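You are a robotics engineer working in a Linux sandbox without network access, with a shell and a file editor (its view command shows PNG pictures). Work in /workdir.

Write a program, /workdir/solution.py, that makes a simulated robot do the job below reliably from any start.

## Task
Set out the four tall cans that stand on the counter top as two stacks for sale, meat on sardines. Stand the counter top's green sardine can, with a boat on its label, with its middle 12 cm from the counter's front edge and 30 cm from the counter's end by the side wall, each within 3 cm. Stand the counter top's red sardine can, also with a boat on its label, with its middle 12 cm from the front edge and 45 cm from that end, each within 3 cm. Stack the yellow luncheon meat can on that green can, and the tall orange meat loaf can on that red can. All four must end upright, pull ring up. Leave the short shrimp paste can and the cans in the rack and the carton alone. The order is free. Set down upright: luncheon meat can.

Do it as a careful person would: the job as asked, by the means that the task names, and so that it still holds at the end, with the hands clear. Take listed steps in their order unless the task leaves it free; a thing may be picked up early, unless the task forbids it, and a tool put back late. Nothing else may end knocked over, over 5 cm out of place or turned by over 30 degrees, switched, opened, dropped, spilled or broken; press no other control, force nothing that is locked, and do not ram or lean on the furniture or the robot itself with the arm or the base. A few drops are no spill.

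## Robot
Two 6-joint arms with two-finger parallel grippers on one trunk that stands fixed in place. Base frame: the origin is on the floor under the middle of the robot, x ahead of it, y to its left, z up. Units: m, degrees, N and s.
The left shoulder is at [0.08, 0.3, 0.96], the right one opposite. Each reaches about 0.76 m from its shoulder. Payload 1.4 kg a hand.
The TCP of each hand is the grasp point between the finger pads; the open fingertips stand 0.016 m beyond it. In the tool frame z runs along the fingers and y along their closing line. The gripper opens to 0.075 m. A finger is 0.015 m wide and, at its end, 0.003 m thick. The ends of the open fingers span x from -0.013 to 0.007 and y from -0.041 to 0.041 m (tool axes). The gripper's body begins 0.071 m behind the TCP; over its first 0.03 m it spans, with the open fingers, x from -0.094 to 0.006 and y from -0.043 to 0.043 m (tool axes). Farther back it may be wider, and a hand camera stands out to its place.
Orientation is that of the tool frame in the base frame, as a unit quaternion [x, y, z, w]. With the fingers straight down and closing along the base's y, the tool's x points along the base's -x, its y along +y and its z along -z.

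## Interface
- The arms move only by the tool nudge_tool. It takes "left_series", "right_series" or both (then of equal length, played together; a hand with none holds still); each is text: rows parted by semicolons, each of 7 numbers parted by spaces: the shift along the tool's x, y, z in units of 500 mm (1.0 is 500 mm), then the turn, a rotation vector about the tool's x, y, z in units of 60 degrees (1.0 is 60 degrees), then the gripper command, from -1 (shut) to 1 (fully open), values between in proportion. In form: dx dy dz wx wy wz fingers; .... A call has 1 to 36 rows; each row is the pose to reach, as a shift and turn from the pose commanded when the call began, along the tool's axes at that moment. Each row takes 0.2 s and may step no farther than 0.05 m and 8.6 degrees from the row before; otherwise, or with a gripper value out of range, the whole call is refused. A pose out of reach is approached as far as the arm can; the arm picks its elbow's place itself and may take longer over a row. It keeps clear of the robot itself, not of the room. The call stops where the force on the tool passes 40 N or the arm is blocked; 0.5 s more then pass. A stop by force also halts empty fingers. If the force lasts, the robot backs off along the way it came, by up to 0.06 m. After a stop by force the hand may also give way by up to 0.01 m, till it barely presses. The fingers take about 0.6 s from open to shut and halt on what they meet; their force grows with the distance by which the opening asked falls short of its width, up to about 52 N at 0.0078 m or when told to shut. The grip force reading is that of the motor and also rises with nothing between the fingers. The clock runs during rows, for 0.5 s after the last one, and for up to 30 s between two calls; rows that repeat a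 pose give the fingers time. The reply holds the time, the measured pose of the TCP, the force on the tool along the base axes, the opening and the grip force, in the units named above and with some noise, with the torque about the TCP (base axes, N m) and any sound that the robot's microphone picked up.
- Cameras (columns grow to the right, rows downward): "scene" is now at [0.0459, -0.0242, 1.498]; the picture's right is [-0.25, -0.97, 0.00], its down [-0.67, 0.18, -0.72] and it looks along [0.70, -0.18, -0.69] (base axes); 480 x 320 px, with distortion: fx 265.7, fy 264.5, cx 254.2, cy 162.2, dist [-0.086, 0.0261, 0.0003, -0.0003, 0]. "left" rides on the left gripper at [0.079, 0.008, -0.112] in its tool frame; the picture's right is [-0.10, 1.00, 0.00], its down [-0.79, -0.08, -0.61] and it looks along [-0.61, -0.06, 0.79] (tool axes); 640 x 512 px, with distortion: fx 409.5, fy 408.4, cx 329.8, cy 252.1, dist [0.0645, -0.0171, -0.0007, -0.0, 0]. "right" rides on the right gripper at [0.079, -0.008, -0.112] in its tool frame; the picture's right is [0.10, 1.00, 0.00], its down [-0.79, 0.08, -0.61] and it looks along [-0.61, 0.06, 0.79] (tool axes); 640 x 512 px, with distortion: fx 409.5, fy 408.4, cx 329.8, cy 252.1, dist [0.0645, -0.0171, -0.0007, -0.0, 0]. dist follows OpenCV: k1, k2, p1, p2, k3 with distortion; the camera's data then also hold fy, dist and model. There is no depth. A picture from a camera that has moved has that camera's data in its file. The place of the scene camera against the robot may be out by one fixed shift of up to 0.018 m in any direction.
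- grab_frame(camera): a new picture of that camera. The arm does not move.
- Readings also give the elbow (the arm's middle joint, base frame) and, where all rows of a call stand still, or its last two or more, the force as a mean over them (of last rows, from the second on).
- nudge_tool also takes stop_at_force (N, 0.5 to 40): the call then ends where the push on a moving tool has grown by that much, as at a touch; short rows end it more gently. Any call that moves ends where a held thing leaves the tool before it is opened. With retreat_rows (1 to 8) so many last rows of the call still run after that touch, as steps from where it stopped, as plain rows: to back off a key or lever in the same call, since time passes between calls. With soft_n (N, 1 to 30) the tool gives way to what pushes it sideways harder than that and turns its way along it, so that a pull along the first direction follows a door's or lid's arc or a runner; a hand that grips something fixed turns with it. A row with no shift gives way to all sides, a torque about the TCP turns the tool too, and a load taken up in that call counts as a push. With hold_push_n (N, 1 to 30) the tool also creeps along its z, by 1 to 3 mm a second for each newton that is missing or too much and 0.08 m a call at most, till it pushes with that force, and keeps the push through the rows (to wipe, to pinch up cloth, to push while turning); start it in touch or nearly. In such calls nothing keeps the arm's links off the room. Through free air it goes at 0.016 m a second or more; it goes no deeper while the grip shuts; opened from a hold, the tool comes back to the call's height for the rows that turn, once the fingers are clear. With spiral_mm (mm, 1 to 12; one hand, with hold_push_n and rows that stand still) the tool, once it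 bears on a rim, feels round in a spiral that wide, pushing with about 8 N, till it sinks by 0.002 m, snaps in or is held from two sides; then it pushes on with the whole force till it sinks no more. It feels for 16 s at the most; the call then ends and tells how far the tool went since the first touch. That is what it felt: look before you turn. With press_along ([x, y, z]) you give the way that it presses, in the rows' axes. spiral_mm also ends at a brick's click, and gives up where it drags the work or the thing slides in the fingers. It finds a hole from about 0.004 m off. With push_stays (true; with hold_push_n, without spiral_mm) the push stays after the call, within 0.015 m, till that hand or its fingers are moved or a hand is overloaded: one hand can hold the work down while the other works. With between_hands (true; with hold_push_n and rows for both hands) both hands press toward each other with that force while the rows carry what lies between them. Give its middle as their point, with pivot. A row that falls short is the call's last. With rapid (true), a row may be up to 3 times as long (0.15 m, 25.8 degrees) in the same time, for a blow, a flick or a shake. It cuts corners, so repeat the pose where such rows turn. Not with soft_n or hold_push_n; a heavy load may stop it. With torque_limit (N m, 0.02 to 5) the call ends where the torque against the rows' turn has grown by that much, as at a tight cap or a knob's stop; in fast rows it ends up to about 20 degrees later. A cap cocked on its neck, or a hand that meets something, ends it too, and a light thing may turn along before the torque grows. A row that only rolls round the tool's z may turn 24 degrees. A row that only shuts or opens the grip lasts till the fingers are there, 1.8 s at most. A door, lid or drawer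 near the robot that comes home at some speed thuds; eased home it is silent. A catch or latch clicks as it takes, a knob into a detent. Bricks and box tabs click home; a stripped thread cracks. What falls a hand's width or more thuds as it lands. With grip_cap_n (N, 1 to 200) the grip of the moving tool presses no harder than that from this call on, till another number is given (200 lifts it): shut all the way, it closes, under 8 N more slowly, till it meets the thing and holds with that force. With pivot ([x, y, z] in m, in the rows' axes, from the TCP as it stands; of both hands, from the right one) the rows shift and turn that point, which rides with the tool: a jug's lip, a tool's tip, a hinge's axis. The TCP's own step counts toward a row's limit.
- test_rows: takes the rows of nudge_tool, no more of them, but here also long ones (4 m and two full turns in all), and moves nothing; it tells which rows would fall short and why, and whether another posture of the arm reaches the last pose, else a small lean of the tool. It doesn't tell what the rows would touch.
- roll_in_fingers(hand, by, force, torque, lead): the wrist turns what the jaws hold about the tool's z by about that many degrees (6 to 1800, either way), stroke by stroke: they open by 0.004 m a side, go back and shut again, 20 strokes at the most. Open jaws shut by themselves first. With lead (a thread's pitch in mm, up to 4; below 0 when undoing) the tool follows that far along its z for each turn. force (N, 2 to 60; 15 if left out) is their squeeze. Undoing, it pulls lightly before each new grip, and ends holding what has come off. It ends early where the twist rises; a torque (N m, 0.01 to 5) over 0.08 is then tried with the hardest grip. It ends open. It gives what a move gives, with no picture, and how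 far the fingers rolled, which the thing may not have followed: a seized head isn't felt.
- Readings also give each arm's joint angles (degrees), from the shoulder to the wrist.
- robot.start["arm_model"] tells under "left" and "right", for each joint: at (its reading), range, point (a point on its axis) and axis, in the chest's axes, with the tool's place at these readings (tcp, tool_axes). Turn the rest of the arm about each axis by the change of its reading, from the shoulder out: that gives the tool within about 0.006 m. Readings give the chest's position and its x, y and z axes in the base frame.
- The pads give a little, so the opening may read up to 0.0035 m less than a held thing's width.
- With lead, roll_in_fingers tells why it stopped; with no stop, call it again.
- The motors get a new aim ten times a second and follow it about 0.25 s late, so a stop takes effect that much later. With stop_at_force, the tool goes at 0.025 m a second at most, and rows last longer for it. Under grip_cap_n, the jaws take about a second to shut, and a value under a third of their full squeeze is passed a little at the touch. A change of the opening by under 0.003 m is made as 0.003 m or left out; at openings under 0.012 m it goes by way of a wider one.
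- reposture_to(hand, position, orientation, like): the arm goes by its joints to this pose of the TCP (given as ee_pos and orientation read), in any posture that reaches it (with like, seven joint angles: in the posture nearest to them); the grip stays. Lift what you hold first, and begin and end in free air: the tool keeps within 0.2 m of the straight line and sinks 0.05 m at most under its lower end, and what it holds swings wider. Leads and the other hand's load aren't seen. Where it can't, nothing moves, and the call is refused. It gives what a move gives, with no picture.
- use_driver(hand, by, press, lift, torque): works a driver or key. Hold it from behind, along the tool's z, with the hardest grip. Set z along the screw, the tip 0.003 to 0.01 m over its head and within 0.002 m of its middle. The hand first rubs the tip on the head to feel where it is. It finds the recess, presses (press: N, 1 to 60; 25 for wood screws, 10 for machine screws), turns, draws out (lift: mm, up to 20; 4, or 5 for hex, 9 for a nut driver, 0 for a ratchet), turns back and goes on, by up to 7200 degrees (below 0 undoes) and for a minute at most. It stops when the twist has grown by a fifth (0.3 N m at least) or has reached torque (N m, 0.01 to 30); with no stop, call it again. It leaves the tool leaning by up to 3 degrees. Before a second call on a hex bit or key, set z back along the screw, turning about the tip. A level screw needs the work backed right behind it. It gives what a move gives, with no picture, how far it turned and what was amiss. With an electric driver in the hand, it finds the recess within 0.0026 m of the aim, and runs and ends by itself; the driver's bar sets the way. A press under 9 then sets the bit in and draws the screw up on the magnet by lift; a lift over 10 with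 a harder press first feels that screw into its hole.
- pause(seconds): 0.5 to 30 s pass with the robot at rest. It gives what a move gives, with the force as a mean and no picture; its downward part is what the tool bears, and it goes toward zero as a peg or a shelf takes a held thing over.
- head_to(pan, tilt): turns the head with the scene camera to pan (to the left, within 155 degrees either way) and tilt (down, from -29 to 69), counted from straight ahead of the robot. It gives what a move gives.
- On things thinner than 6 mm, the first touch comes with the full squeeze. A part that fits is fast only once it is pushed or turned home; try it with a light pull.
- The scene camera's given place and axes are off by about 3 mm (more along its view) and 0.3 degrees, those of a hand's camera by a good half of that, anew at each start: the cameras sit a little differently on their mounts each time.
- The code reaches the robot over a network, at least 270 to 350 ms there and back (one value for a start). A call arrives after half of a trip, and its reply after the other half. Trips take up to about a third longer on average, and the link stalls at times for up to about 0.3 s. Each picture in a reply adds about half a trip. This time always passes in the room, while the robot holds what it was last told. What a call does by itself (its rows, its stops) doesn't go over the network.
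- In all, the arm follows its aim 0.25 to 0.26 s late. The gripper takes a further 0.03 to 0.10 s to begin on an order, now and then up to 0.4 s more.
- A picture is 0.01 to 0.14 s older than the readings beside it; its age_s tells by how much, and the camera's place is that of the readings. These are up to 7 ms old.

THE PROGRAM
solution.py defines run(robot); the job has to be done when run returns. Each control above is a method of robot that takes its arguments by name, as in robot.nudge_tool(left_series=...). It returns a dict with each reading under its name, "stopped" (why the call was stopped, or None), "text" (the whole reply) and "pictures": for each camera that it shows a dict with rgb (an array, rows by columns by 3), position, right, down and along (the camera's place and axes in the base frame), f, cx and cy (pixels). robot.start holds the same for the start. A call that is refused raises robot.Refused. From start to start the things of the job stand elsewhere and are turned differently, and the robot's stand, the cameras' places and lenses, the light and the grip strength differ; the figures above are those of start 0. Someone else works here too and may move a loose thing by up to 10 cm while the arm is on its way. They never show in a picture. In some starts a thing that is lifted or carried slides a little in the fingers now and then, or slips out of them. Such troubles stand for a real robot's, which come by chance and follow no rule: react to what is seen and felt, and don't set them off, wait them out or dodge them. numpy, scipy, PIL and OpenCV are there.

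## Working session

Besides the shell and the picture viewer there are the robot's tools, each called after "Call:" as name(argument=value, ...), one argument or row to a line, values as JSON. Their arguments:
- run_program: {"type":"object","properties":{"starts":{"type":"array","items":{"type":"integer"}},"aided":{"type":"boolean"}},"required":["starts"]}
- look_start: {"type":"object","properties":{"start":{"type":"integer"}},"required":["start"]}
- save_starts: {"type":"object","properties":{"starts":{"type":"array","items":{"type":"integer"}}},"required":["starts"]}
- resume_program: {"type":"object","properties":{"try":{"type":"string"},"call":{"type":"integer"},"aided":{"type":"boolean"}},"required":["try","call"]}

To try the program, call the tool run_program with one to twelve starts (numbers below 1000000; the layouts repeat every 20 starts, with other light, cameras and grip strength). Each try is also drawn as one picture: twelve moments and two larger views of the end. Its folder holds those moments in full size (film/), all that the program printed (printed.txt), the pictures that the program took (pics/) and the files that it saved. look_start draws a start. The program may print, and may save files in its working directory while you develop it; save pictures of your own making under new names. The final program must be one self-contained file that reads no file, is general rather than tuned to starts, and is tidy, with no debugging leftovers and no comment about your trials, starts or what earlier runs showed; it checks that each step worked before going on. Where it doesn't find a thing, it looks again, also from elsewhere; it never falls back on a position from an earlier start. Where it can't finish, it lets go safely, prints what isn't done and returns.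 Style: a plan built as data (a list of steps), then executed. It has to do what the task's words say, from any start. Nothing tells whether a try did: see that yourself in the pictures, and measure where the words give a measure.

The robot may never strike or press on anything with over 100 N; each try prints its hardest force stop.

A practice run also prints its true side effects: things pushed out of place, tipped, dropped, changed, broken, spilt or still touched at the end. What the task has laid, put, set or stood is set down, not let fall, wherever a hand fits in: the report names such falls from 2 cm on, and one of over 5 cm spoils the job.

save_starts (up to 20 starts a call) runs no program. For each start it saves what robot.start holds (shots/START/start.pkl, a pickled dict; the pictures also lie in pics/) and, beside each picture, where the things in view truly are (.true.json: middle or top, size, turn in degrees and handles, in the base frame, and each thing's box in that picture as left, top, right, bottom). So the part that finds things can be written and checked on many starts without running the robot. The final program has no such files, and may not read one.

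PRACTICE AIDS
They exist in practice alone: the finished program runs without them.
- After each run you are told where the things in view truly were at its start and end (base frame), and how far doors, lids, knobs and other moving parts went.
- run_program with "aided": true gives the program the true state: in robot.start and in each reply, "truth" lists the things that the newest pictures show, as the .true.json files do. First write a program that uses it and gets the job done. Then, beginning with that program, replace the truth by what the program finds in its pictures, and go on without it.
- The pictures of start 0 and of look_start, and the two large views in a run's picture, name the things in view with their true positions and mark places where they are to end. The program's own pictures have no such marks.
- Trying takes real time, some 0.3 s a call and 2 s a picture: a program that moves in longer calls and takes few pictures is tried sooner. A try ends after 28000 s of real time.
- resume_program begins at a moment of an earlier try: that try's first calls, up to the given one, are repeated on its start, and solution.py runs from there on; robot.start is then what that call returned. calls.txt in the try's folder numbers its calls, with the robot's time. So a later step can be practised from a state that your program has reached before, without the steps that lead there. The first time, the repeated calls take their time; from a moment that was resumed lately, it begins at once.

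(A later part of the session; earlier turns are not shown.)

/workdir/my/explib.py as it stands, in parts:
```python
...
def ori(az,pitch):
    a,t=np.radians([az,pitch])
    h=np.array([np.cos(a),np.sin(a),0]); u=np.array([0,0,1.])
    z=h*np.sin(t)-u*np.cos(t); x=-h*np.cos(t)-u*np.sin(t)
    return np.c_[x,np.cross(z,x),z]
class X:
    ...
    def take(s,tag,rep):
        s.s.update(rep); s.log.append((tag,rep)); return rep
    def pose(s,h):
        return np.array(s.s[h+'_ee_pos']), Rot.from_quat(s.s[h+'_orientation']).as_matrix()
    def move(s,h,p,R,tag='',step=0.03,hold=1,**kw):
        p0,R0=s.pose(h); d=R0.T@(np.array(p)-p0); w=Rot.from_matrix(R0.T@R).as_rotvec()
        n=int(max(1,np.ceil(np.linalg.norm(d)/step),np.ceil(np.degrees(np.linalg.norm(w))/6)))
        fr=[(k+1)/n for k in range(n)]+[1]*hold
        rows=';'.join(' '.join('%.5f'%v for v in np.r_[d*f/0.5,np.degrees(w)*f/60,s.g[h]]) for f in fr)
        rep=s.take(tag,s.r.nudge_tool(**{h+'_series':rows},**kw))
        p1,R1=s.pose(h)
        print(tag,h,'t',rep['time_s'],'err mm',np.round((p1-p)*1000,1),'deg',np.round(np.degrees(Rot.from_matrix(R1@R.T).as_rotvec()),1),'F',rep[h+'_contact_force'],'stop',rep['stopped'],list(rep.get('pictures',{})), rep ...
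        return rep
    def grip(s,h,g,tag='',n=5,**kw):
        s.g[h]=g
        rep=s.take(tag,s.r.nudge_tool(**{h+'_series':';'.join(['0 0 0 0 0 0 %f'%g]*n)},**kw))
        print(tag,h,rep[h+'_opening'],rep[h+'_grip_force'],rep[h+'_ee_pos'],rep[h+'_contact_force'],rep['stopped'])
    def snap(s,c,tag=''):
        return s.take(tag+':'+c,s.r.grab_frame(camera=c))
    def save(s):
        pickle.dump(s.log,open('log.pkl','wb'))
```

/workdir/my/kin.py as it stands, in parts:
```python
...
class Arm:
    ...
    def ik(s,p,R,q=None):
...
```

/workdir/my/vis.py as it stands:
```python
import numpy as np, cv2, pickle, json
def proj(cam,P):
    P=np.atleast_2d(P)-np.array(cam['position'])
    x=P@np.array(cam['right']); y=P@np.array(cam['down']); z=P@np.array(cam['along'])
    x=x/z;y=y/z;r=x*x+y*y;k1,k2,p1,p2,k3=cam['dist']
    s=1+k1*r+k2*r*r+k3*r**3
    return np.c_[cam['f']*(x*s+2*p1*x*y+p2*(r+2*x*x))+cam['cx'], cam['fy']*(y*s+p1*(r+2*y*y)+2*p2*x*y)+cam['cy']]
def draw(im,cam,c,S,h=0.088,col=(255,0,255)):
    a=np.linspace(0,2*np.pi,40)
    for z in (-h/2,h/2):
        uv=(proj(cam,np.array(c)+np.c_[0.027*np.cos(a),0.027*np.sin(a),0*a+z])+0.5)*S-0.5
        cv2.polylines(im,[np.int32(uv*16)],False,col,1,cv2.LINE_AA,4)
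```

View /workdir/my/a.png

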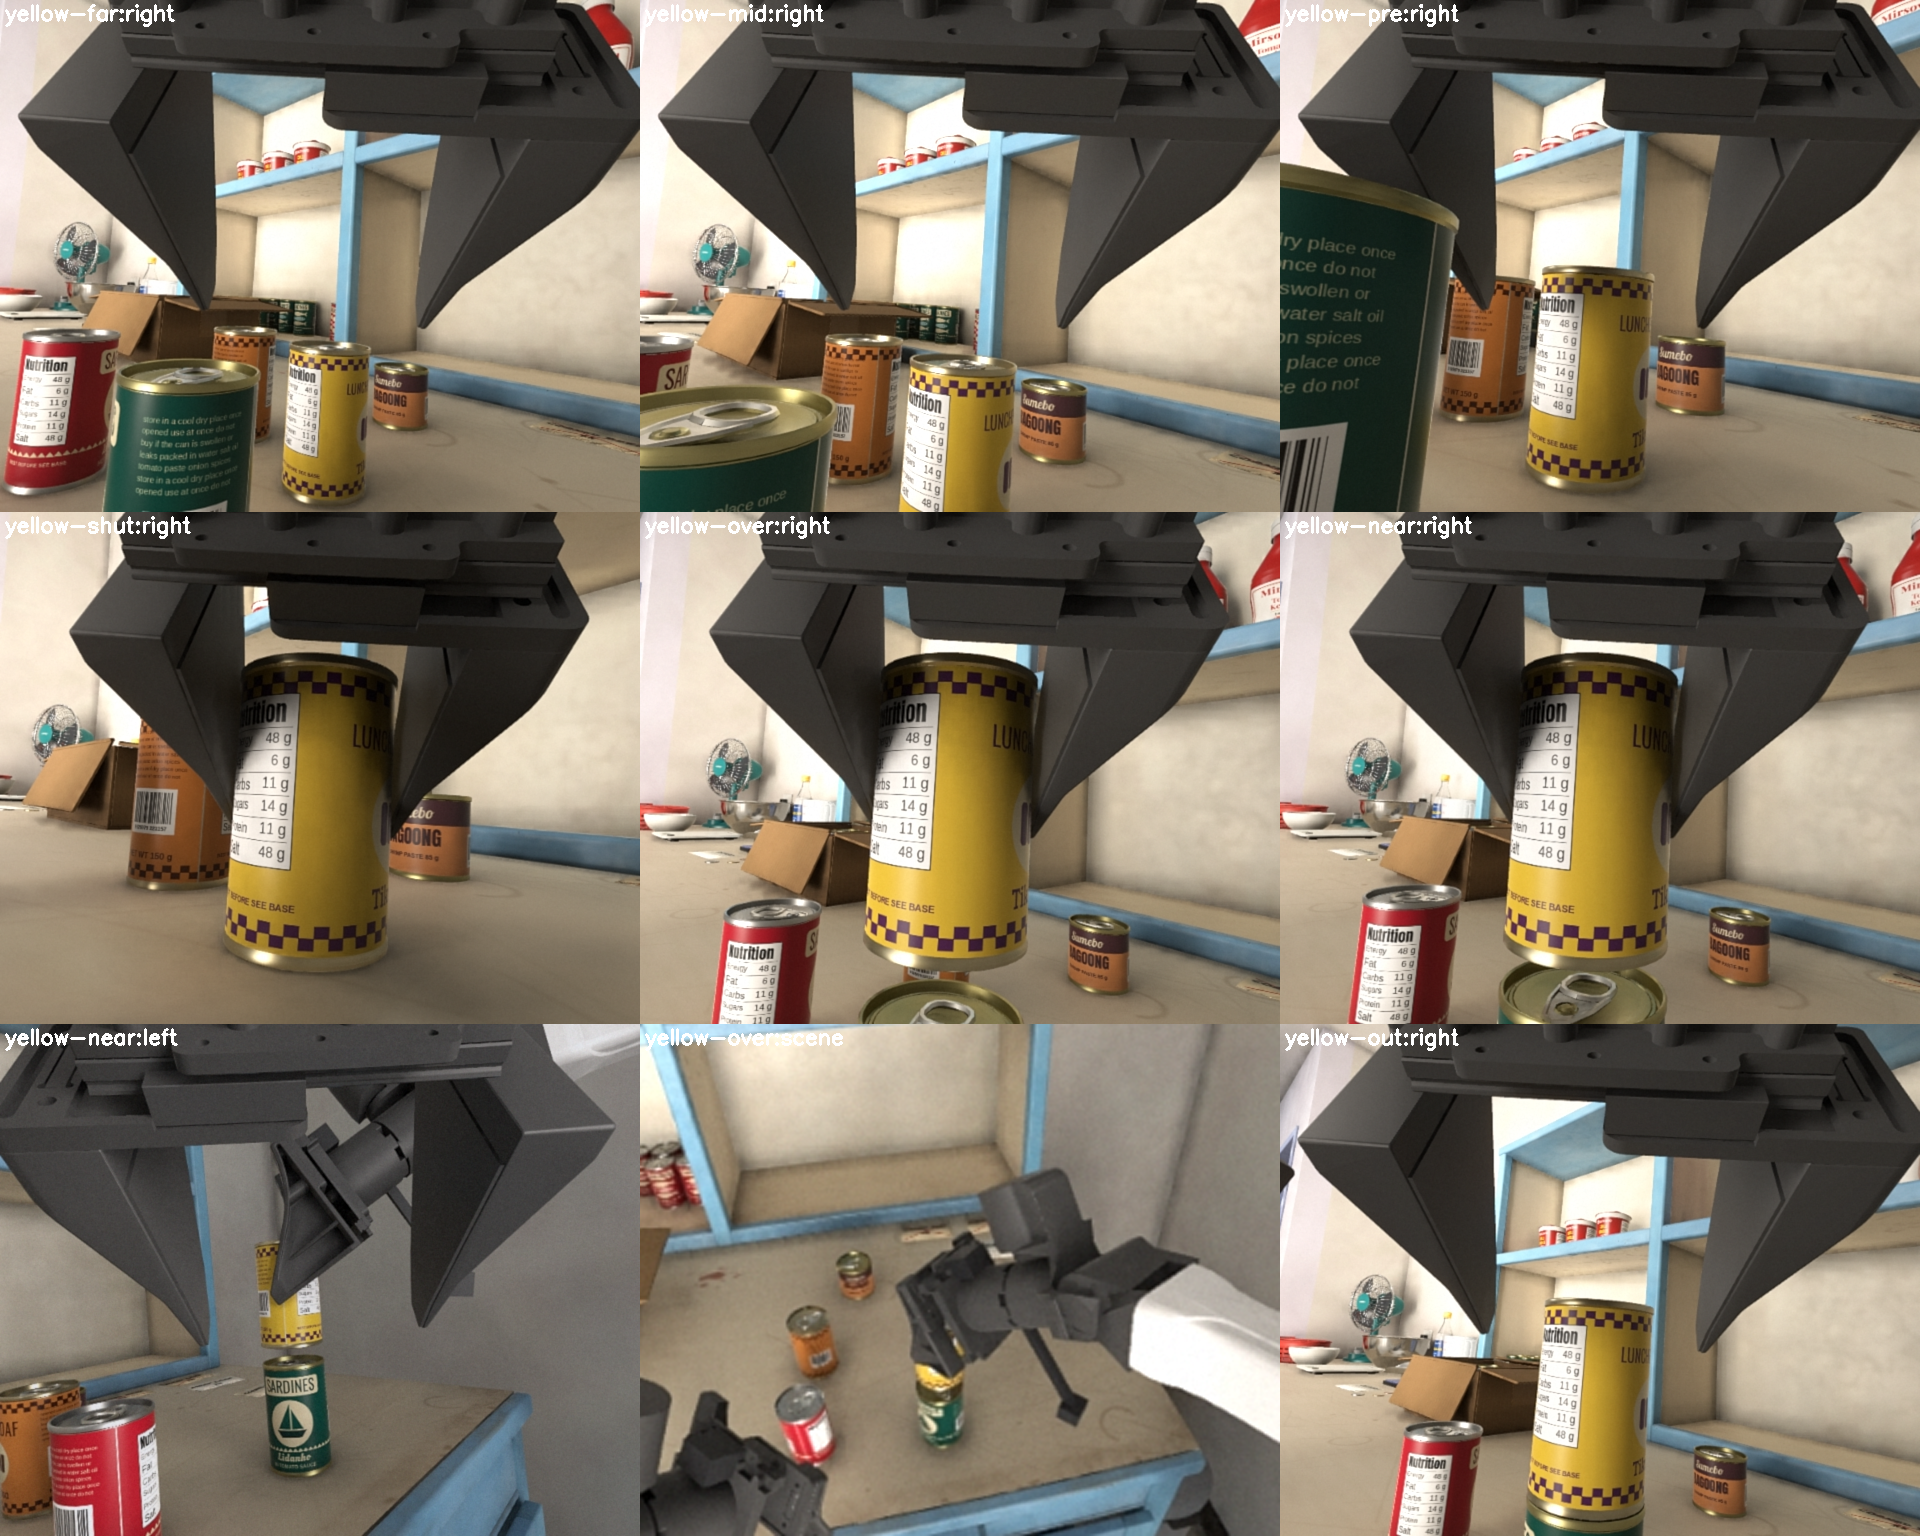

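```bash
cd /workdir; cat > my/tri.py <<'E'
import sys; sys.path.insert(0,'my')
from vis import *
from scipy.spatial.transform import Rotation as Rot
LL=pickle.load(open('runs/004_start4/log.pkl','rb')); L=dict(LL)
r=L['yellow-mid']; cam=L['yellow-mid:right']['pictures']['right']
p=np.array(r['right_ee_pos']); R=Rot.from_quat(r['right_orientation']).as_matrix()
C=R.T@(cam['position']-p); A=R.T@np.c_[cam['right'],cam['down'],cam['along']]
print(C,A.T)
K=np.array([[cam['f'],0,cam['cx']],[0,cam['fy'],cam['cy']],[0,0,1]])
def ray(u,v):
    x=cv2.undistortPoints(np.array([[[639.-u,511.-v]]]),K,cam['dist'])[0,0]; return A@np.r_[x,1]
for name,a,b in (('outer',(19,118),(70,120)),('mid',(102,121),(148,123)),('inner',(130,153),(177,155))):
    ra,rb=ray(*a),ray(*b)
    best=None
    for s in (1,-1):
        t=np.linalg.lstsq(np.c_[ra,-rb],np.array([0,s*0.011,0]),rcond=None)[0]
        if t[0]>0: print(name,np.round(C+t[0]*ra,4))
for a in ((19,118),(102,121),(130,153),(207,310),(422,327),(75,190),(150,255),(215,250),(212,75)):
    ra=ray(*a)
    print(a,'on x=.006',np.round(C+ra*(0.006-C[0])/ra[0],4),' on |y|=.0375',np.round(C+ra*(np.sign(ra[1])*0.0375-C[1])/ra[1],4))
im=L['yellow-near:left']['pictures']['left']; 
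big=cv2.resize(im['rgb'][:,:,::-1],None,fx=4,fy=4,interpolation=cv2.INTER_CUBIC)
big=np.clip((big/255.)**0.6*255,0,255).astype(np.uint8)
cv2.imwrite('my/a.png',big[::-1,::-1][300:1900,850:2050])
E
python3 my/tri.py
```

```text
[ 0.07862185 -0.0070066  -0.11202715] [[ 9.80591999e-02  9.95205653e-01 -9.33581861e-04]
 [-7.87019746e-01  7.70175585e-02 -6.11994603e-01]
 [-6.08975963e-01  6.07693387e-02  7.90850494e-01]]
outer [ 0.0062  0.0623 -0.0594]
mid [-0.0023  0.0502 -0.0541]
inner [ 0.0048  0.042  -0.0511]
(19, 118) on x=.006 [ 0.006   0.0625 -0.0592]  on |y|=.0375 [ 0.0321  0.0375 -0.0782]
(102, 121) on x=.006 [ 0.006   0.0443 -0.06  ]  on |y|=.0375 [ 0.0156  0.0375 -0.0669]
(130, 153) on x=.006 [ 0.006   0.0412 -0.0521]  on |y|=.0375 [ 0.0116  0.0375 -0.0567]
(207, 310) on x=.006 [0.006  0.0375 0.0173]  on |y|=.0375 [0.006  0.0375 0.0173]
(422, 327) on x=.006 [ 0.006  -0.0392  0.0162]  on |y|=.0375 [ 0.0099 -0.0375  0.0093]
(75, 190) on x=.006 [ 0.006   0.06   -0.0389]  on |y|=.0375 [ 0.0304  0.0375 -0.0635]
(150, 255) on x=.006 [ 0.006   0.0488 -0.0136]  on |y|=.0375 [ 0.0207  0.0375 -0.0335]
(215, 250) on x=.006 [ 0.006   0.028  -0.0185]  on |y|=.0375 [-0.0138  0.0375  0.007 ]
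(212, 75) on x=.006 [ 0.006   0.0184 -0.0717]  on |y|=.0375 [-0.0484  0.0375 -0.0416]
```

View /workdir/my/a.png

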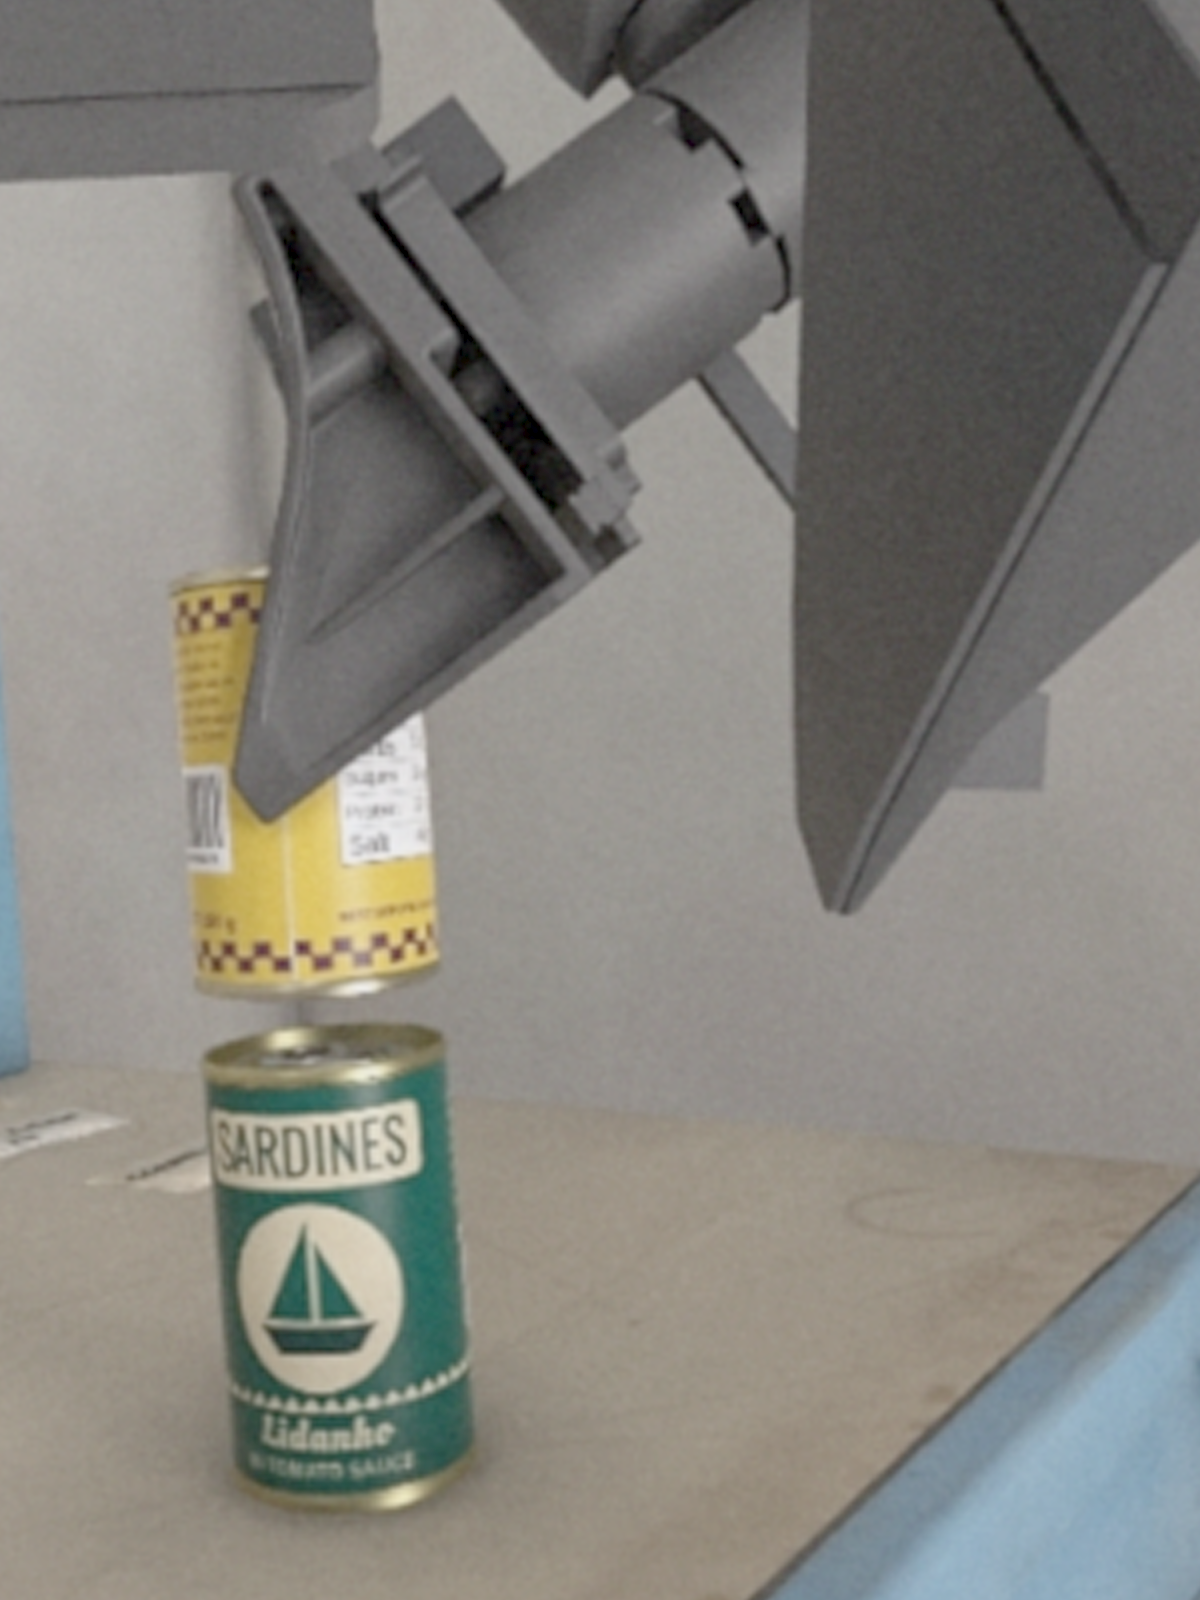

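```bash
cd /workdir; python3 - <<'E'
s=open('my/explib.py').read()
s=s.replace("        rep=s.take(tag,s.r.nudge_tool(**{h+'_series':rows},**kw))\n        p1","        rep=s.take(tag,s.r.nudge_tool(**{h+'_series':rows},**kw)); rep['cmd']=(h,d,w)\n        p1")
s=s.replace("print(tag,h,'t'","s.pr(tag,h,'t'").replace("print(tag,h,rep[h+'_opening']","s.pr(tag,h,rep[h+'_opening']")
s+='''    def pr(s,*a):
        open('moves.txt','a').write(' '.join(map(str,a))+'\\n')
'''
open('my/explib.py','w').write(s)
E
cat > my/exp3.py <<'E'
UP=np.array([0,0,1.])
def hv(az): return np.array([np.cos(np.radians(az)),np.sin(np.radians(az)),0])
def run(robot):
    x=X(robot)
    T=[t for t in robot.start['truth']]
    boats=sorted([t for t in T if t['name'].startswith('boat')],key=lambda t:t['centre'][1])
    cans={'green':boats[0],'red':boats[1],'yellow':[t for t in T if t['name'].startswith('lunch')][0],'orange':[t for t in T if t['name'].startswith('meat')][0]}
    pos={k:np.array(v['centre']) for k,v in cans.items()}
    tilt={k:0 for k in cans}
    fl=[t for t in T if 'front flap' in t['name']]; ct=[t for t in T if t['name']=='counter top']
    c=np.array(ct[0]['top'][:2]) if ct else np.array(fl[0]['centre'][:2])-[0.023,0.25]
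    goal={'green':np.r_[c+[-0.162,-0.318],0.964],'red':np.r_[c+[-0.162,-0.168],0.964]}
    held=[None]
    def upd(tag=''):
        for t in x.s['truth']:
            n=t['name']
            if n.startswith('boat'): k=min(('green','red'),key=lambda k:np.linalg.norm(pos[k]-t['centre']))
            elif n.startswith('lunch'): k='yellow'
            elif n.startswith('meat'): k='orange'
            else: continue
            if np.linalg.norm(pos[k]-t['centre'])>0.0015 or tilt[k]!=t['tilt']:
                (x.pr if k==held[0] else print)('   TRUE',tag,k,pos[k],'->',t['centre'],t['tilt'])
            pos[k]=np.array(t['centre']); tilt[k]=t['tilt']
    class Lost(Exception): pass
    def mv(h,p,R,tag,**kw):
        r=x.move(h,p,R,tag,**kw)
        if r['stopped']:
            print('STOP',tag,r['stopped'][:70],r[h+'_ee_pos'],r['time_s']); held[0]=None
        upd(tag)
        if r['stopped']: raise Lost()
        if held[0]:
            p1,R1=x.pose(h); rel=R1.T@(pos[held[0]]-p1)
            if last[0] is not None and np.linalg.norm(rel-last[0])>0.004: print('   slide',tag,np.round(R1@(rel-last[0])*1000),tilt[held[0]])
            last[0]=rel
    last=[None]
    sg={'right':1,'left':-1}
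    def park(h): x.move(h,[0.31,-0.30*sg[h],1.09],ori(10*sg[h],55),'park')
    try:
        for h in sg:
            p,R=x.pose(h)
            if p[2]<0.99: x.move(h,[p[0],p[1],1.0],R,'up')
            park(h)
        todo=[('green','right',None),('red','left',None),('yellow','right','green'),('orange','left','red')]
        n=0
        while todo and n<8:
            n+=1
            k,h,base=todo[0]
            if tilt[k]>20:
                print('LYING',k); x.snap('scene','lying'); todo.pop(0); continue
            az=sg[h]*(42 if base else 25); a=hv(az); R=ori(az,57); z=R[:,2]
            p0=pos[k].copy(); g=p0+0.008*UP+0.006*a
            try:
                moved=False
                for d in (0.19,0.15,0.11,0.08,0.05,0.025,0,0):
                    mv(h,g-d*z,R,k+'-d%.0f'%(d*1000),step=0.02)
                    if d==0.15 and n==1: x.snap(h,'see'); x.snap('scene','see')
                    if np.linalg.norm(pos[k]-p0)>0.01: moved=True; break
                if moved:
                    mv(h,g-0.15*z,R,'back'); continue
                x.grip(h,-1,k+'-shut'); held[0]=k; last[0]=None
                p,R=x.pose(h); off=p-pos[k]
                mv(h,p+0.03*UP,R,k+'-lift',step=0.015); mv(h,p+0.03*UP,R,k+'-lift',step=0.015)
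                if base:
                    mv(h,p-0.03*a+0.07*UP,R,k+'-lift2',step=0.02)
                    mv(h,p-0.05*a+0.11*UP,R,k+'-lift3',step=0.02)
                    t=pos[base]+0.088*UP
                else:
                    t=goal[k]
                    mv(h,p-0.05*a+0.03*UP,R,k+'-lift2',step=0.02)
                mv(h,t+off+0.025*UP,R,k+'-over',step=0.02)
                for gap in (0.012,0.006,0.002,-0.003):
                    if base: t=pos[base]+0.088*UP
                    p,R=x.pose(h); mv(h,p+t+gap*UP-pos[k],R,k+'-near',step=0.01)
                x.grip(h,1,k+'-open'); upd('open'); held[0]=None
                p,R=x.pose(h)
                mv(h,p-0.11*z,R,k+'-out',step=0.02)
                todo.pop(0)
            except Lost:
                x.grip(h,1,k+'-open'); p,R=x.pose(h); upd('lost')
                x.move(h,p-0.08*z,R,k+'-out',step=0.02)
                park(h); x.snap('scene','lost'); upd('lost2')
                continue
            park(h)
        x.snap('scene','end')
    finally:
        x.save()
E
cat my/explib.py my/exp3.py > solution.py
```

```text
(no output)
```

Call:
run_program(
  starts=[0,2,3,5,7,8,9,10],
  aided=true,
)

```text
start 0: the program ran to its end; ended at 157 s after 89 calls; force stops 0; side effects: none; picture: runs/005_start0/film.png
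truly, at the start (base frame, m): boat-label sardine can middle [0.601, -0.169, 0.964], turned 29.0 degrees; counter top top [0.67, 0.25, 0.92], turned -90.0 degrees; boat-label sardine can middle [0.623, 0.152, 0.964], turned -160.0 degrees; luncheon meat can middle [0.64, -0.057, 0.964], turned 127.0 degrees; meat loaf can middle [0.614, 0.074, 0.964], turned -172.0 degrees; card drawer middle [0.548, 0.532, 0.848], slid to 0.0 (shut 0.0, open 0.28); cloth drawer middle [0.548, -0.041, 0.848], slid to 0.0 (shut 0.0, open 0.28); price card middle [0.73, -0.25, 0.92], turned -82.0 degrees; sardine carton front flap middle [0.693, 0.5, 0.983], turned to 248.0 degrees (shut 0.0, open 252.0); inner cupboard right door middle [0.388, 0.393, 0.455], turned to 0.0 degrees (shut 0.0, open 100.0)
truly, at the end (base frame, m): boat-label sardine can middle [0.511, -0.067, 0.964], turned 30.0 degrees; counter top top [0.67, 0.25, 0.92], turned -90.0 degrees; boat-label sardine can middle [0.514, 0.081, 0.964], turned -161.0 degrees; luncheon meat can middle [0.512, -0.065, 1.051], turned 126.0 degrees; meat loaf can middle [0.517, 0.079, 1.051], turned -172.0 degrees; card drawer middle [0.548, 0.532, 0.848], slid to 0.0 (shut 0.0, open 0.28); cloth drawer middle [0.548, -0.041, 0.848], slid to 0.0 (shut 0.0, open 0.28); sardine carton front flap middle [0.693, 0.5, 0.983], turned to 248.0 degrees (shut 0.0, open 252.0)
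truly, parts that move: card drawer slides from 0 (shut) to 280 (open) mm: 0 at the start, 0 to 0 on the way, 0 at the end; cloth drawer slides from 0 (shut) to 280 (open) mm: 0 at the start, 0 to 0 on the way, 0 at the end; sardine carton front flap turns from 0 (shut) to 252 (open) degrees: 248 at the start, 248 to 248 on the way, 248 at the end; inner cupboard right door turns from 0 (shut) to 100 (open) degrees: 0 at the start, 0 to 0 on the way, 0 at the end; sardine carton right flap turns from 0 (shut) to 194 (open) degrees: 186 at the start, 186 to 186 on the way, 186 at the end
   slide yellow-lift2 [-2.  4. -0.] 1
   TRUE orange-d0 red [0.511 0.081 0.964] -> [0.514, 0.079, 0.966] 4
   TRUE orange-lift red [0.514 0.079 0.966] -> [0.514, 0.081, 0.964] 0

start 2: the program ran to its end; ended at 153 s after 87 calls; force stops 0; side effects: none; picture: runs/005_start2/film.png
truly, at the start (base frame, m): boat-label sardine can middle [0.549, -0.187, 0.964], turned 4.0 degrees; counter top top [0.62, 0.2, 0.92], turned -90.0 degrees; boat-label sardine can middle [0.524, 0.134, 0.964], turned 114.0 degrees; luncheon meat can middle [0.58, -0.1, 0.964], turned -90.0 degrees; meat loaf can middle [0.563, 0.025, 0.964], turned 68.0 degrees; card drawer middle [0.498, 0.482, 0.848], slid to 0.0 (shut 0.0, open 0.28); sardine carton front flap middle [0.643, 0.45, 0.983], turned to 248.0 degrees (shut 0.0, open 252.0)
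truly, at the end (base frame, m): boat-label sardine can middle [0.461, -0.117, 0.964], turned 5.0 degrees; counter top top [0.62, 0.2, 0.92], turned -90.0 degrees; boat-label sardine can middle [0.461, 0.034, 0.964], turned 117.0 degrees; luncheon meat can middle [0.463, -0.116, 1.051], turned -90.0 degrees; meat loaf can middle [0.464, 0.033, 1.051], turned 67.0 degrees; card drawer middle [0.498, 0.482, 0.848], slid to 0.0 (shut 0.0, open 0.28); cloth drawer middle [0.498, -0.091, 0.848], slid to 0.0 (shut 0.0, open 0.28); sardine carton front flap middle [0.643, 0.45, 0.983], turned to 248.0 degrees (shut 0.0, open 252.0); price card middle [0.68, -0.3, 0.92], turned -82.0 degrees
truly, parts that move: card drawer slides from 0 (shut) to 280 (open) mm: 0 at the start, 0 to 0 on the way, 0 at the end; sardine carton front flap turns from 0 (shut) to 252 (open) degrees: 248 at the start, 248 to 248 on the way, 248 at the end; cloth drawer slides from 0 (shut) to 280 (open) mm: 0 at the start, 0 to 0 on the way, 0 at the end; sardine carton right flap turns from 0 (shut) to 194 (open) degrees: 186 at the start, 186 to 186 on the way, 186 at the end
   TRUE orange-d25 red [0.462 0.03  0.964] -> [0.461, 0.034, 0.964] 0

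start 3: the program ran to its end; ended at 149 s after 88 calls; force stops 0; side effects: none; picture: runs/005_start3/film.png
truly, at the start (base frame, m): boat-label sardine can middle [0.537, -0.115, 0.964], turned 22.0 degrees; boat-label sardine can middle [0.534, 0.229, 0.964], turned -143.0 degrees; luncheon meat can middle [0.574, 0.001, 0.964], turned -26.0 degrees; meat loaf can middle [0.587, 0.106, 0.964], turned -63.0 degrees; card drawer middle [0.498, 0.582, 0.848], slid to 0.0 (shut 0.0, open 0.28); price card middle [0.68, -0.2, 0.92], turned -82.0 degrees; sardine carton front flap middle [0.643, 0.55, 0.983], turned to 248.0 degrees (shut 0.0, open 252.0); cloth drawer middle [0.498, 0.009, 0.848], slid to 0.0 (shut 0.0, open 0.28)
truly, at the end (base frame, m): boat-label sardine can middle [0.46, -0.017, 0.964], turned 23.0 degrees; counter top top [0.62, 0.3, 0.92], turned -90.0 degrees; boat-label sardine can middle [0.462, 0.132, 0.964], turned -142.0 degrees; luncheon meat can middle [0.464, -0.015, 1.051], turned -24.0 degrees; meat loaf can middle [0.465, 0.132, 1.051], turned -63.0 degrees; price card middle [0.68, -0.2, 0.92], turned -82.0 degrees; card drawer middle [0.498, 0.582, 0.848], slid to 0.0 (shut 0.0, open 0.28); cloth drawer middle [0.498, 0.009, 0.848], slid to 0.0 (shut 0.0, open 0.28); sardine carton front flap middle [0.643, 0.55, 0.983], turned to 248.0 degrees (shut 0.0, open 252.0)
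truly, parts that move: card drawer slides from 0 (shut) to 280 (open) mm: 0 at the start, 0 to 0 on the way, 0 at the end; sardine carton front flap turns from 0 (shut) to 252 (open) degrees: 248 at the start, 248 to 248 on the way, 248 at the end; cloth drawer slides from 0 (shut) to 280 (open) mm: 0 at the start, 0 to 0 on the way, 0 at the end; sardine carton right flap turns from 0 (shut) to 194 (open) degrees: 186 at the start, 186 to 186 on the way, 186 at the end
   TRUE open yellow [0.574 0.001 0.964] -> [0.524, -0.079, 0.964] 0

start 5: the program ran to its end; ended at 148 s after 87 calls; force stops 0; side effects: none; picture: runs/005_start5/film.png
truly, at the start (base frame, m): boat-label sardine can middle [0.548, -0.133, 0.964], turned -63.0 degrees; counter top top [0.62, 0.25, 0.92], turned -90.0 degrees; boat-label sardine can middle [0.548, 0.188, 0.964], turned -115.0 degrees; luncheon meat can middle [0.568, -0.037, 0.964], turned 97.0 degrees; meat loaf can middle [0.563, 0.082, 0.964], turned 6.0 degrees; card drawer middle [0.498, 0.532, 0.848], slid to 0.0 (shut 0.0, open 0.28); sardine carton front flap middle [0.643, 0.5, 0.983], turned to 248.0 degrees (shut 0.0, open 252.0); cloth drawer middle [0.498, -0.041, 0.848], slid to 0.0 (shut 0.0, open 0.28)
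truly, at the end (base frame, m): boat-label sardine can middle [0.461, -0.066, 0.964], turned -62.0 degrees; counter top top [0.62, 0.25, 0.92], turned -90.0 degrees; boat-label sardine can middle [0.461, 0.081, 0.964], turned -116.0 degrees; luncheon meat can middle [0.462, -0.065, 1.051], turned 97.0 degrees; meat loaf can middle [0.463, 0.08, 1.051], turned 6.0 degrees; card drawer middle [0.498, 0.532, 0.848], slid to 0.0 (shut 0.0, open 0.28); cloth drawer middle [0.498, -0.041, 0.848], slid to 0.0 (shut 0.0, open 0.28); sardine carton front flap middle [0.643, 0.5, 0.983], turned to 248.0 degrees (shut 0.0, open 252.0); price card middle [0.68, -0.25, 0.92], turned -82.0 degrees
truly, parts that move: card drawer slides from 0 (shut) to 280 (open) mm: 0 at the start, 0 to 0 on the way, 0 at the end; sardine carton front flap turns from 0 (shut) to 252 (open) degrees: 248 at the start, 248 to 248 on the way, 248 at the end; cloth drawer slides from 0 (shut) to 280 (open) mm: 0 at the start, 0 to 0 on the way, 0 at the end; sardine carton right flap turns from 0 (shut) to 194 (open) degrees: 186 at the start, 186 to 186 on the way, 186 at the end

start 7: the program ran to its end; ended at 158 s after 91 calls; force stops 0; side effects: none; picture: runs/005_start7/film.png
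truly, at the start (base frame, m): boat-label sardine can middle [0.539, -0.218, 0.964], turned 124.0 degrees; counter top top [0.62, 0.2, 0.92], turned -90.0 degrees; boat-label sardine can middle [0.527, 0.131, 0.964], turned 164.0 degrees; luncheon meat can middle [0.582, -0.114, 0.964], turned 17.0 degrees; meat loaf can middle [0.568, 0.011, 0.964], turned 46.0 degrees; card drawer middle [0.498, 0.482, 0.848], slid to 0.0 (shut 0.0, open 0.28); sardine carton front flap middle [0.643, 0.45, 0.983], turned to 248.0 degrees (shut 0.0, open 252.0)
truly, at the end (base frame, m): boat-label sardine can middle [0.461, -0.118, 0.964], turned 124.0 degrees; counter top top [0.62, 0.2, 0.92], turned -90.0 degrees; boat-label sardine can middle [0.46, 0.031, 0.964], turned 156.0 degrees; luncheon meat can middle [0.463, -0.116, 1.051], turned 18.0 degrees; meat loaf can middle [0.465, 0.031, 1.051], turned 46.0 degrees; card drawer middle [0.498, 0.482, 0.848], slid to 0.0 (shut 0.0, open 0.28); cloth drawer middle [0.498, -0.091, 0.848], slid to 0.0 (shut 0.0, open 0.28); sardine carton front flap middle [0.643, 0.45, 0.983], turned to 248.0 degrees (shut 0.0, open 252.0); price card middle [0.68, -0.3, 0.92], turned -82.0 degrees
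truly, parts that move: card drawer slides from 0 (shut) to 280 (open) mm: 0 at the start, 0 to 0 on the way, 0 at the end; sardine carton front flap turns from 0 (shut) to 252 (open) degrees: 248 at the start, 248 to 248 on the way, 248 at the end; cloth drawer slides from 0 (shut) to 280 (open) mm: 0 at the start, 0 to 0 on the way, 0 at the end; sardine carton right flap turns from 0 (shut) to 194 (open) degrees: 186 at the start, 186 to 186 on the way, 186 at the end
   slide green-over [ 1. -5. -2.] 2
   TRUE red-d110 red [0.527 0.131 0.964] -> [0.492, 0.086, 0.964] 0
   TRUE back red [0.492 0.086 0.964] -> [0.483, 0.075, 0.964] 0

start 8: the program ran to its end; ended at 146 s after 87 calls; force stops 0; side effects: none; picture: runs/005_start8/film.png
truly, at the start (base frame, m): boat-label sardine can middle [0.551, -0.139, 0.964], turned 2.0 degrees; counter top top [0.62, 0.25, 0.92], turned -90.0 degrees; boat-label sardine can middle [0.544, 0.185, 0.964], turned 136.0 degrees; luncheon meat can middle [0.577, -0.058, 0.964], turned -108.0 degrees; meat loaf can middle [0.581, 0.078, 0.964], turned 39.0 degrees; card drawer middle [0.498, 0.532, 0.848], slid to 0.0 (shut 0.0, open 0.28); sardine carton front flap middle [0.643, 0.5, 0.983], turned to 248.0 degrees (shut 0.0, open 252.0); cloth drawer middle [0.498, -0.041, 0.848], slid to 0.0 (shut 0.0, open 0.28)
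truly, at the end (base frame, m): boat-label sardine can middle [0.461, -0.067, 0.964], turned 3.0 degrees; counter top top [0.62, 0.25, 0.92], turned -90.0 degrees; boat-label sardine can middle [0.461, 0.082, 0.964], turned 135.0 degrees; luncheon meat can middle [0.461, -0.066, 1.051], turned -107.0 degrees; meat loaf can middle [0.463, 0.081, 1.051], turned 40.0 degrees; card drawer middle [0.498, 0.532, 0.848], slid to 0.0 (shut 0.0, open 0.28); sardine carton front flap middle [0.643, 0.5, 0.983], turned to 248.0 degrees (shut 0.0, open 252.0); cloth drawer middle [0.498, -0.041, 0.848], slid to 0.0 (shut 0.0, open 0.28); price card middle [0.68, -0.25, 0.92], turned -82.0 degrees
truly, parts that move: card drawer slides from 0 (shut) to 280 (open) mm: 0 at the start, 0 to 0 on the way, 0 at the end; sardine carton front flap turns from 0 (shut) to 252 (open) degrees: 248 at the start, 248 to 248 on the way, 248 at the end; cloth drawer slides from 0 (shut) to 280 (open) mm: 0 at the start, 0 to 0 on the way, 0 at the end; sardine carton right flap turns from 0 (shut) to 194 (open) degrees: 186 at the start, 186 to 186 on the way, 186 at the end
   slide red-over [1. 5. 0.] 2

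start 9: the program ran to its end; ended at 146 s after 87 calls; force stops 0; side effects: none; picture: runs/005_start9/film.png
truly, at the start (base frame, m): boat-label sardine can middle [0.556, -0.159, 0.964], turned -165.0 degrees; counter top top [0.62, 0.25, 0.92], turned -90.0 degrees; boat-label sardine can middle [0.539, 0.182, 0.964], turned 79.0 degrees; luncheon meat can middle [0.59, -0.031, 0.964], turned -135.0 degrees; meat loaf can middle [0.574, 0.081, 0.964], turned -156.0 degrees; card drawer middle [0.498, 0.532, 0.848], slid to 0.0 (shut 0.0, open 0.28); sardine carton front flap middle [0.643, 0.5, 0.983], turned to 248.0 degrees (shut 0.0, open 252.0); cloth drawer middle [0.498, -0.041, 0.848], slid to 0.0 (shut 0.0, open 0.28)
truly, at the end (base frame, m): boat-label sardine can middle [0.463, -0.065, 0.964], turned -166.0 degrees; counter top top [0.62, 0.25, 0.92], turned -90.0 degrees; boat-label sardine can middle [0.461, 0.08, 0.964], turned 79.0 degrees; luncheon meat can middle [0.465, -0.063, 1.051], turned -135.0 degrees; meat loaf can middle [0.463, 0.079, 1.051], turned -156.0 degrees; card drawer middle [0.498, 0.532, 0.848], slid to 0.0 (shut 0.0, open 0.28); cloth drawer middle [0.498, -0.041, 0.848], slid to 0.0 (shut 0.0, open 0.28); sardine carton front flap middle [0.643, 0.5, 0.983], turned to 248.0 degrees (shut 0.0, open 252.0); price card middle [0.68, -0.25, 0.92], turned -82.0 degrees
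truly, parts that move: card drawer slides from 0 (shut) to 280 (open) mm: 0 at the start, 0 to 0 on the way, 0 at the end; sardine carton front flap turns from 0 (shut) to 252 (open) degrees: 248 at the start, 248 to 248 on the way, 248 at the end; cloth drawer slides from 0 (shut) to 280 (open) mm: 0 at the start, 0 to 0 on the way, 0 at the end; sardine carton right flap turns from 0 (shut) to 194 (open) degrees: 186 at the start, 186 to 186 on the way, 186 at the end
   slide green-over [ 1. -5. -0.] 2
   slide red-over [-2.  4.  1.] 3

start 10: the program ran to its end; ended at 146 s after 88 calls; force stops 0; side effects: none; picture: runs/005_start10/film.png
truly, at the start (base frame, m): boat-label sardine can middle [0.545, -0.118, 0.964], turned -110.0 degrees; counter top top [0.62, 0.3, 0.92], turned -90.0 degrees; boat-label sardine can middle [0.522, 0.203, 0.964], turned 60.0 degrees; luncheon meat can middle [0.571, -0.015, 0.964], turned 39.0 degrees; meat loaf can middle [0.58, 0.12, 0.964], turned -90.0 degrees; card drawer middle [0.498, 0.582, 0.848], slid to 0.0 (shut 0.0, open 0.28); price card middle [0.68, -0.2, 0.92], turned -82.0 degrees; sardine carton front flap middle [0.643, 0.55, 0.983], turned to 248.0 degrees (shut 0.0, open 252.0); cloth drawer middle [0.498, 0.009, 0.848], slid to 0.0 (shut 0.0, open 0.28)
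truly, at the end (base frame, m): boat-label sardine can middle [0.461, -0.016, 0.964], turned -110.0 degrees; counter top top [0.62, 0.3, 0.92], turned -90.0 degrees; boat-label sardine can middle [0.461, 0.13, 0.964], turned 59.0 degrees; luncheon meat can middle [0.462, -0.016, 1.051], turned 39.0 degrees; meat loaf can middle [0.461, 0.126, 1.051], turned -92.0 degrees; card drawer middle [0.498, 0.582, 0.848], slid to 0.0 (shut 0.0, open 0.28); price card middle [0.68, -0.2, 0.92], turned -82.0 degrees; cloth drawer middle [0.498, 0.009, 0.848], slid to 0.0 (shut 0.0, open 0.28); sardine carton front flap middle [0.643, 0.55, 0.983], turned to 248.0 degrees (shut 0.0, open 252.0)
truly, parts that move: card drawer slides from 0 (shut) to 280 (open) mm: 0 at the start, 0 to 0 on the way, 0 at the end; sardine carton front flap turns from 0 (shut) to 252 (open) degrees: 248 at the start, 248 to 248 on the way, 248 at the end; cloth drawer slides from 0 (shut) to 280 (open) mm: 0 at the start, 0 to 0 on the way, 0 at the end; sardine carton right flap turns from 0 (shut) to 194 (open) degrees: 186 at the start, 186 to 186 on the way, 186 at the end
   slide orange-lift3 [-1. -1. -6.] 4
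```

```bash
cd /workdir; cat > my/lag.py <<'E'
import sys; sys.path.insert(0,'my')
from kin import *
import matplotlib; matplotlib.use('Agg'); import matplotlib.pyplot as plt
E
python3 -c "import matplotlib" ; cat > my/lag.py <<'E'
import sys; sys.path.insert(0,'my')
from kin import *
np.set_printoptions(precision=2,suppress=True,linewidth=160)
for s in (5,8,9,3):
  L=pickle.load(open(f'runs/005_start{s}/log.pkl','rb')); st=L[0][1]
  for h in ('right','left'):
    A=Arm(st,h); pc=np.array(st[h+'_ee_pos']); Rc=Rot.from_quat(st[h+'_orientation']).as_matrix()
    qm=A.ik(pc,Rc); D=[];O=[];Ld=[];res=[];G=[]
    for tag,r in L[1:]:
        if 'cmd' in r and r['cmd'][0]==h:
            _,d,w=r['cmd']; pc=pc+Rc@d; Rc=Rc@Rot.from_rotvec(w).as_matrix()
            qj=np.radians(np.array(r[h+'_joint angles'])[A.k])
            q=A.ik(np.array(r[h+'_ee_pos']),Rot.from_quat(r[h+'_orientation']).as_matrix(),qj); qc=A.ik(pc,Rc,qj)
            if q is None or qc is None: continue
            res.append(np.degrees(q-qj))
            D.append(np.degrees(q-qm)); O.append(np.degrees(qc-q)); Ld.append(r[h+'_opening']<0.06); qm=q
            if s==5 and h=='right' and len(D)<24: print('%-14s'%tag,D[-1],O[-1])
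    D=np.array(D);O=np.array(O);Ld=np.array(Ld)
    out=[]
    for j in range(6):
        m=np.abs(D[:,j])>0.4
        X=np.c_[np.ones(m.sum()),np.sign(D[m,j]),Ld[m]]
        c=np.linalg.lstsq(X,O[m,j],rcond=None)[0]; out.append(np.r_[c,np.std(X@c-O[m,j])])
    print(s,h,'ik-vs-read',np.abs(res).max(0)); print(np.array(out).T)
E
python3 my/lag.py
```

```text
park           [ 28.31 -40.69  28.36 -40.79 -14.34  25.69] [ 0.1  -0.34  0.47 -0.37  0.17 -0.12]
green-d190     [ 20.39  21.05  -4.08 -19.18   4.97   3.33] [-0.07  0.01 -0.32 -0.56 -0.7  -0.19]
green-d150     [ 1.11  6.91 -0.99 -6.75 -0.28  0.32] [ 0.25  0.2  -0.24 -0.85  0.    0.38]
green-d110     [ 1.34  7.57 -1.3  -6.46  1.18  1.11] [ 0.31  0.3  -0.39 -0.74  0.44  0.44]
green-d80      [ 0.93  5.78 -2.13 -3.58  1.08  0.62] [ 0.14  0.43 -0.36 -0.95  0.38  0.28]
green-d50      [ 0.4   5.98 -2.49 -3.84  0.65  0.04] [ 0.22  0.57 -0.63 -0.58  0.21  0.43]
green-d25      [ 0.61  5.08 -2.89 -2.25  0.31  0.45] [ 0.18  0.68 -0.86 -0.19  0.12  0.41]
green-d0       [ 0.38  5.44 -4.05 -1.04  0.09  0.08] [ 0.19  0.47 -0.44 -0.5   0.3   0.55]
green-d0       [ 0.03  0.03 -0.04 -0.54  0.08  0.51] [ 0.18  0.23  0.12 -0.38  0.42  0.19]
green-lift     [ 0.07 -0.17 -3.83  7.22  0.24  0.2 ] [ 0.11 -1.08 -1.07 -1.09  0.19  0.  ]
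green-lift     [-0.07 -0.52 -1.88  0.19  0.01 -0.04] [ 0.19 -1.83 -0.46 -1.88  0.2   0.02]
green-lift2    [ -0.56 -11.81  13.07  -2.49  -0.08  -0.03] [-0.22 -1.23  0.26 -2.85 -0.64 -0.43]
green-over     [14.97 -0.83  3.42 -2.69 12.07  6.48] [ 0.08 -0.97 -0.16 -2.36  0.21  0.19]
green-near     [ 0.49  0.06  1.17 -2.17  0.44  0.2 ] [ 0.22 -0.05  0.14 -2.61  0.33  0.3 ]
green-near     [ 0.22  0.99  2.45 -3.43  0.19  0.12] [ 0.23 -0.03  0.12 -2.61  0.34  0.3 ]
green-near     [ 0.02  0.04  0.7  -0.81 -0.14 -0.06] [ 0.3  -0.    0.06 -2.51  0.57  0.4 ]
green-near     [-0.05  0.19  0.94 -1.96  0.02  0.05] [ 0.2   0.17  0.13 -1.93  0.42  0.29]
green-out      [  2.61 -22.76   6.91  13.9    2.3    1.22] [ 0.27 -0.39  0.58  0.31  0.45  0.37]
park           [-42.46 -23.93  -4.1   36.07 -22.02 -14.46] [-0.32  0.   -0.14  0.13 -0.53 -0.24]
yellow-d190    [ 22.55  37.04 -17.63 -19.7   -8.45  -4.75] [ 0.04  0.43 -0.95  0.13 -0.48 -0.43]
yellow-d150    [ 2.36  6.78 -2.56 -4.82  0.94  0.39] [ 0.24  0.45 -0.9  -0.29  0.35  0.26]
yellow-d110    [ 2.15  6.9  -2.91 -4.67  2.44  1.89] [ 0.28  0.45 -0.7  -0.56  0.4   0.26]
yellow-d80     [ 1.5   5.33 -3.1  -2.48  1.18  0.8 ] [ 0.2   0.53 -0.29 -1.12  0.38  0.29]
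5 right ik-vs-read [0.14 0.12 0.23 0.2  0.23 0.11]
[[-0.02  0.1  -0.06 -0.1  -0.09 -0.01]
 [ 0.19  0.42  0.48  0.55  0.38  0.25]
 [ 0.06 -0.92 -0.38 -1.69 -0.07 -0.03]
 [ 0.17  0.23  0.26  0.33  0.28  0.24]]
5 left ik-vs-read [0.13 0.16 0.23 0.28 0.17 0.19]
[[-0.2  -0.52  0.87 -0.73 -0.31  0.07]
 [ 0.38  0.92  0.88 -0.1   0.28  0.2 ]
 [ 0.19  0.09 -1.47 -1.37  0.06 -0.07]
 [ 0.34  0.83  1.4   1.14  0.61  0.17]]
8 right ik-vs-read [0.12 0.14 0.16 0.21 0.16 0.13]
[[-0.03  0.12 -0.23  0.18 -0.11 -0.07]
 [ 0.19  0.48  0.49  0.64  0.3   0.29]
 [ 0.07 -0.75 -0.38 -1.86  0.08  0.09]
 [ 0.12  0.18  0.27  0.29  0.35  0.21]]
8 left ik-vs-read [0.11 0.11 0.19 0.2  0.17 0.11]
[[ 0.07  0.19 -0.25  0.02  0.04  0.01]
 [ 0.17  0.5   0.45  0.43  0.31  0.26]
 [-0.05 -0.73 -0.4  -1.64 -0.06 -0.05]
 [ 0.1   0.3   0.25  0.24  0.22  0.13]]
9 right ik-vs-read [0.15 0.1  0.17 0.22 0.16 0.16]
[[ 0.09 -0.04 -0.09  0.07 -0.08  0.16]
 [ 0.03  0.44  0.35  0.43  0.18  0.16]
 [-0.07 -0.89 -0.17 -1.87  0.13 -0.09]
 [ 0.19  0.32  0.35  0.31  0.36  0.14]]
9 left ik-vs-read [0.08 0.11 0.18 0.19 0.22 0.12]
[[ 0.04  0.15 -0.05  0.01 -0.03  0.02]
 [ 0.08  0.41  0.42  0.43  0.39  0.3 ]
 [-0.07 -0.88 -0.31 -1.79 -0.12 -0.13]
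 [ 0.22  0.37  0.35  0.29  0.23  0.2 ]]
3 right ik-vs-read [0.11 0.12 0.24 0.22 0.17 0.11]
[[-0.09  0.18 -0.2  -0.05 -0.1   0.04]
 [ 0.16  0.49  0.59  0.37  0.3   0.26]
 [ 0.08 -1.03 -0.28 -1.75  0.01 -0.04]
 [ 0.14  0.22  0.22  0.28  0.21  0.16]]
3 left ik-vs-read [0.12 0.15 0.21 0.21 0.24 0.12]
[[-0.05  0.03 -0.02  0.05 -0.02  0.05]
 [ 0.26  0.43  0.56  0.65  0.29  0.3 ]
 [-0.03 -0.66 -0.79 -1.59 -0.33 -0.05]
 [ 0.19  0.31  0.35  0.34  0.34  0.18]]Traceback (most recent call last):
  File "<string>", line 1, in <module>
    import matplotlib
ModuleNotFoundError: No module named 'matplotlib'
```

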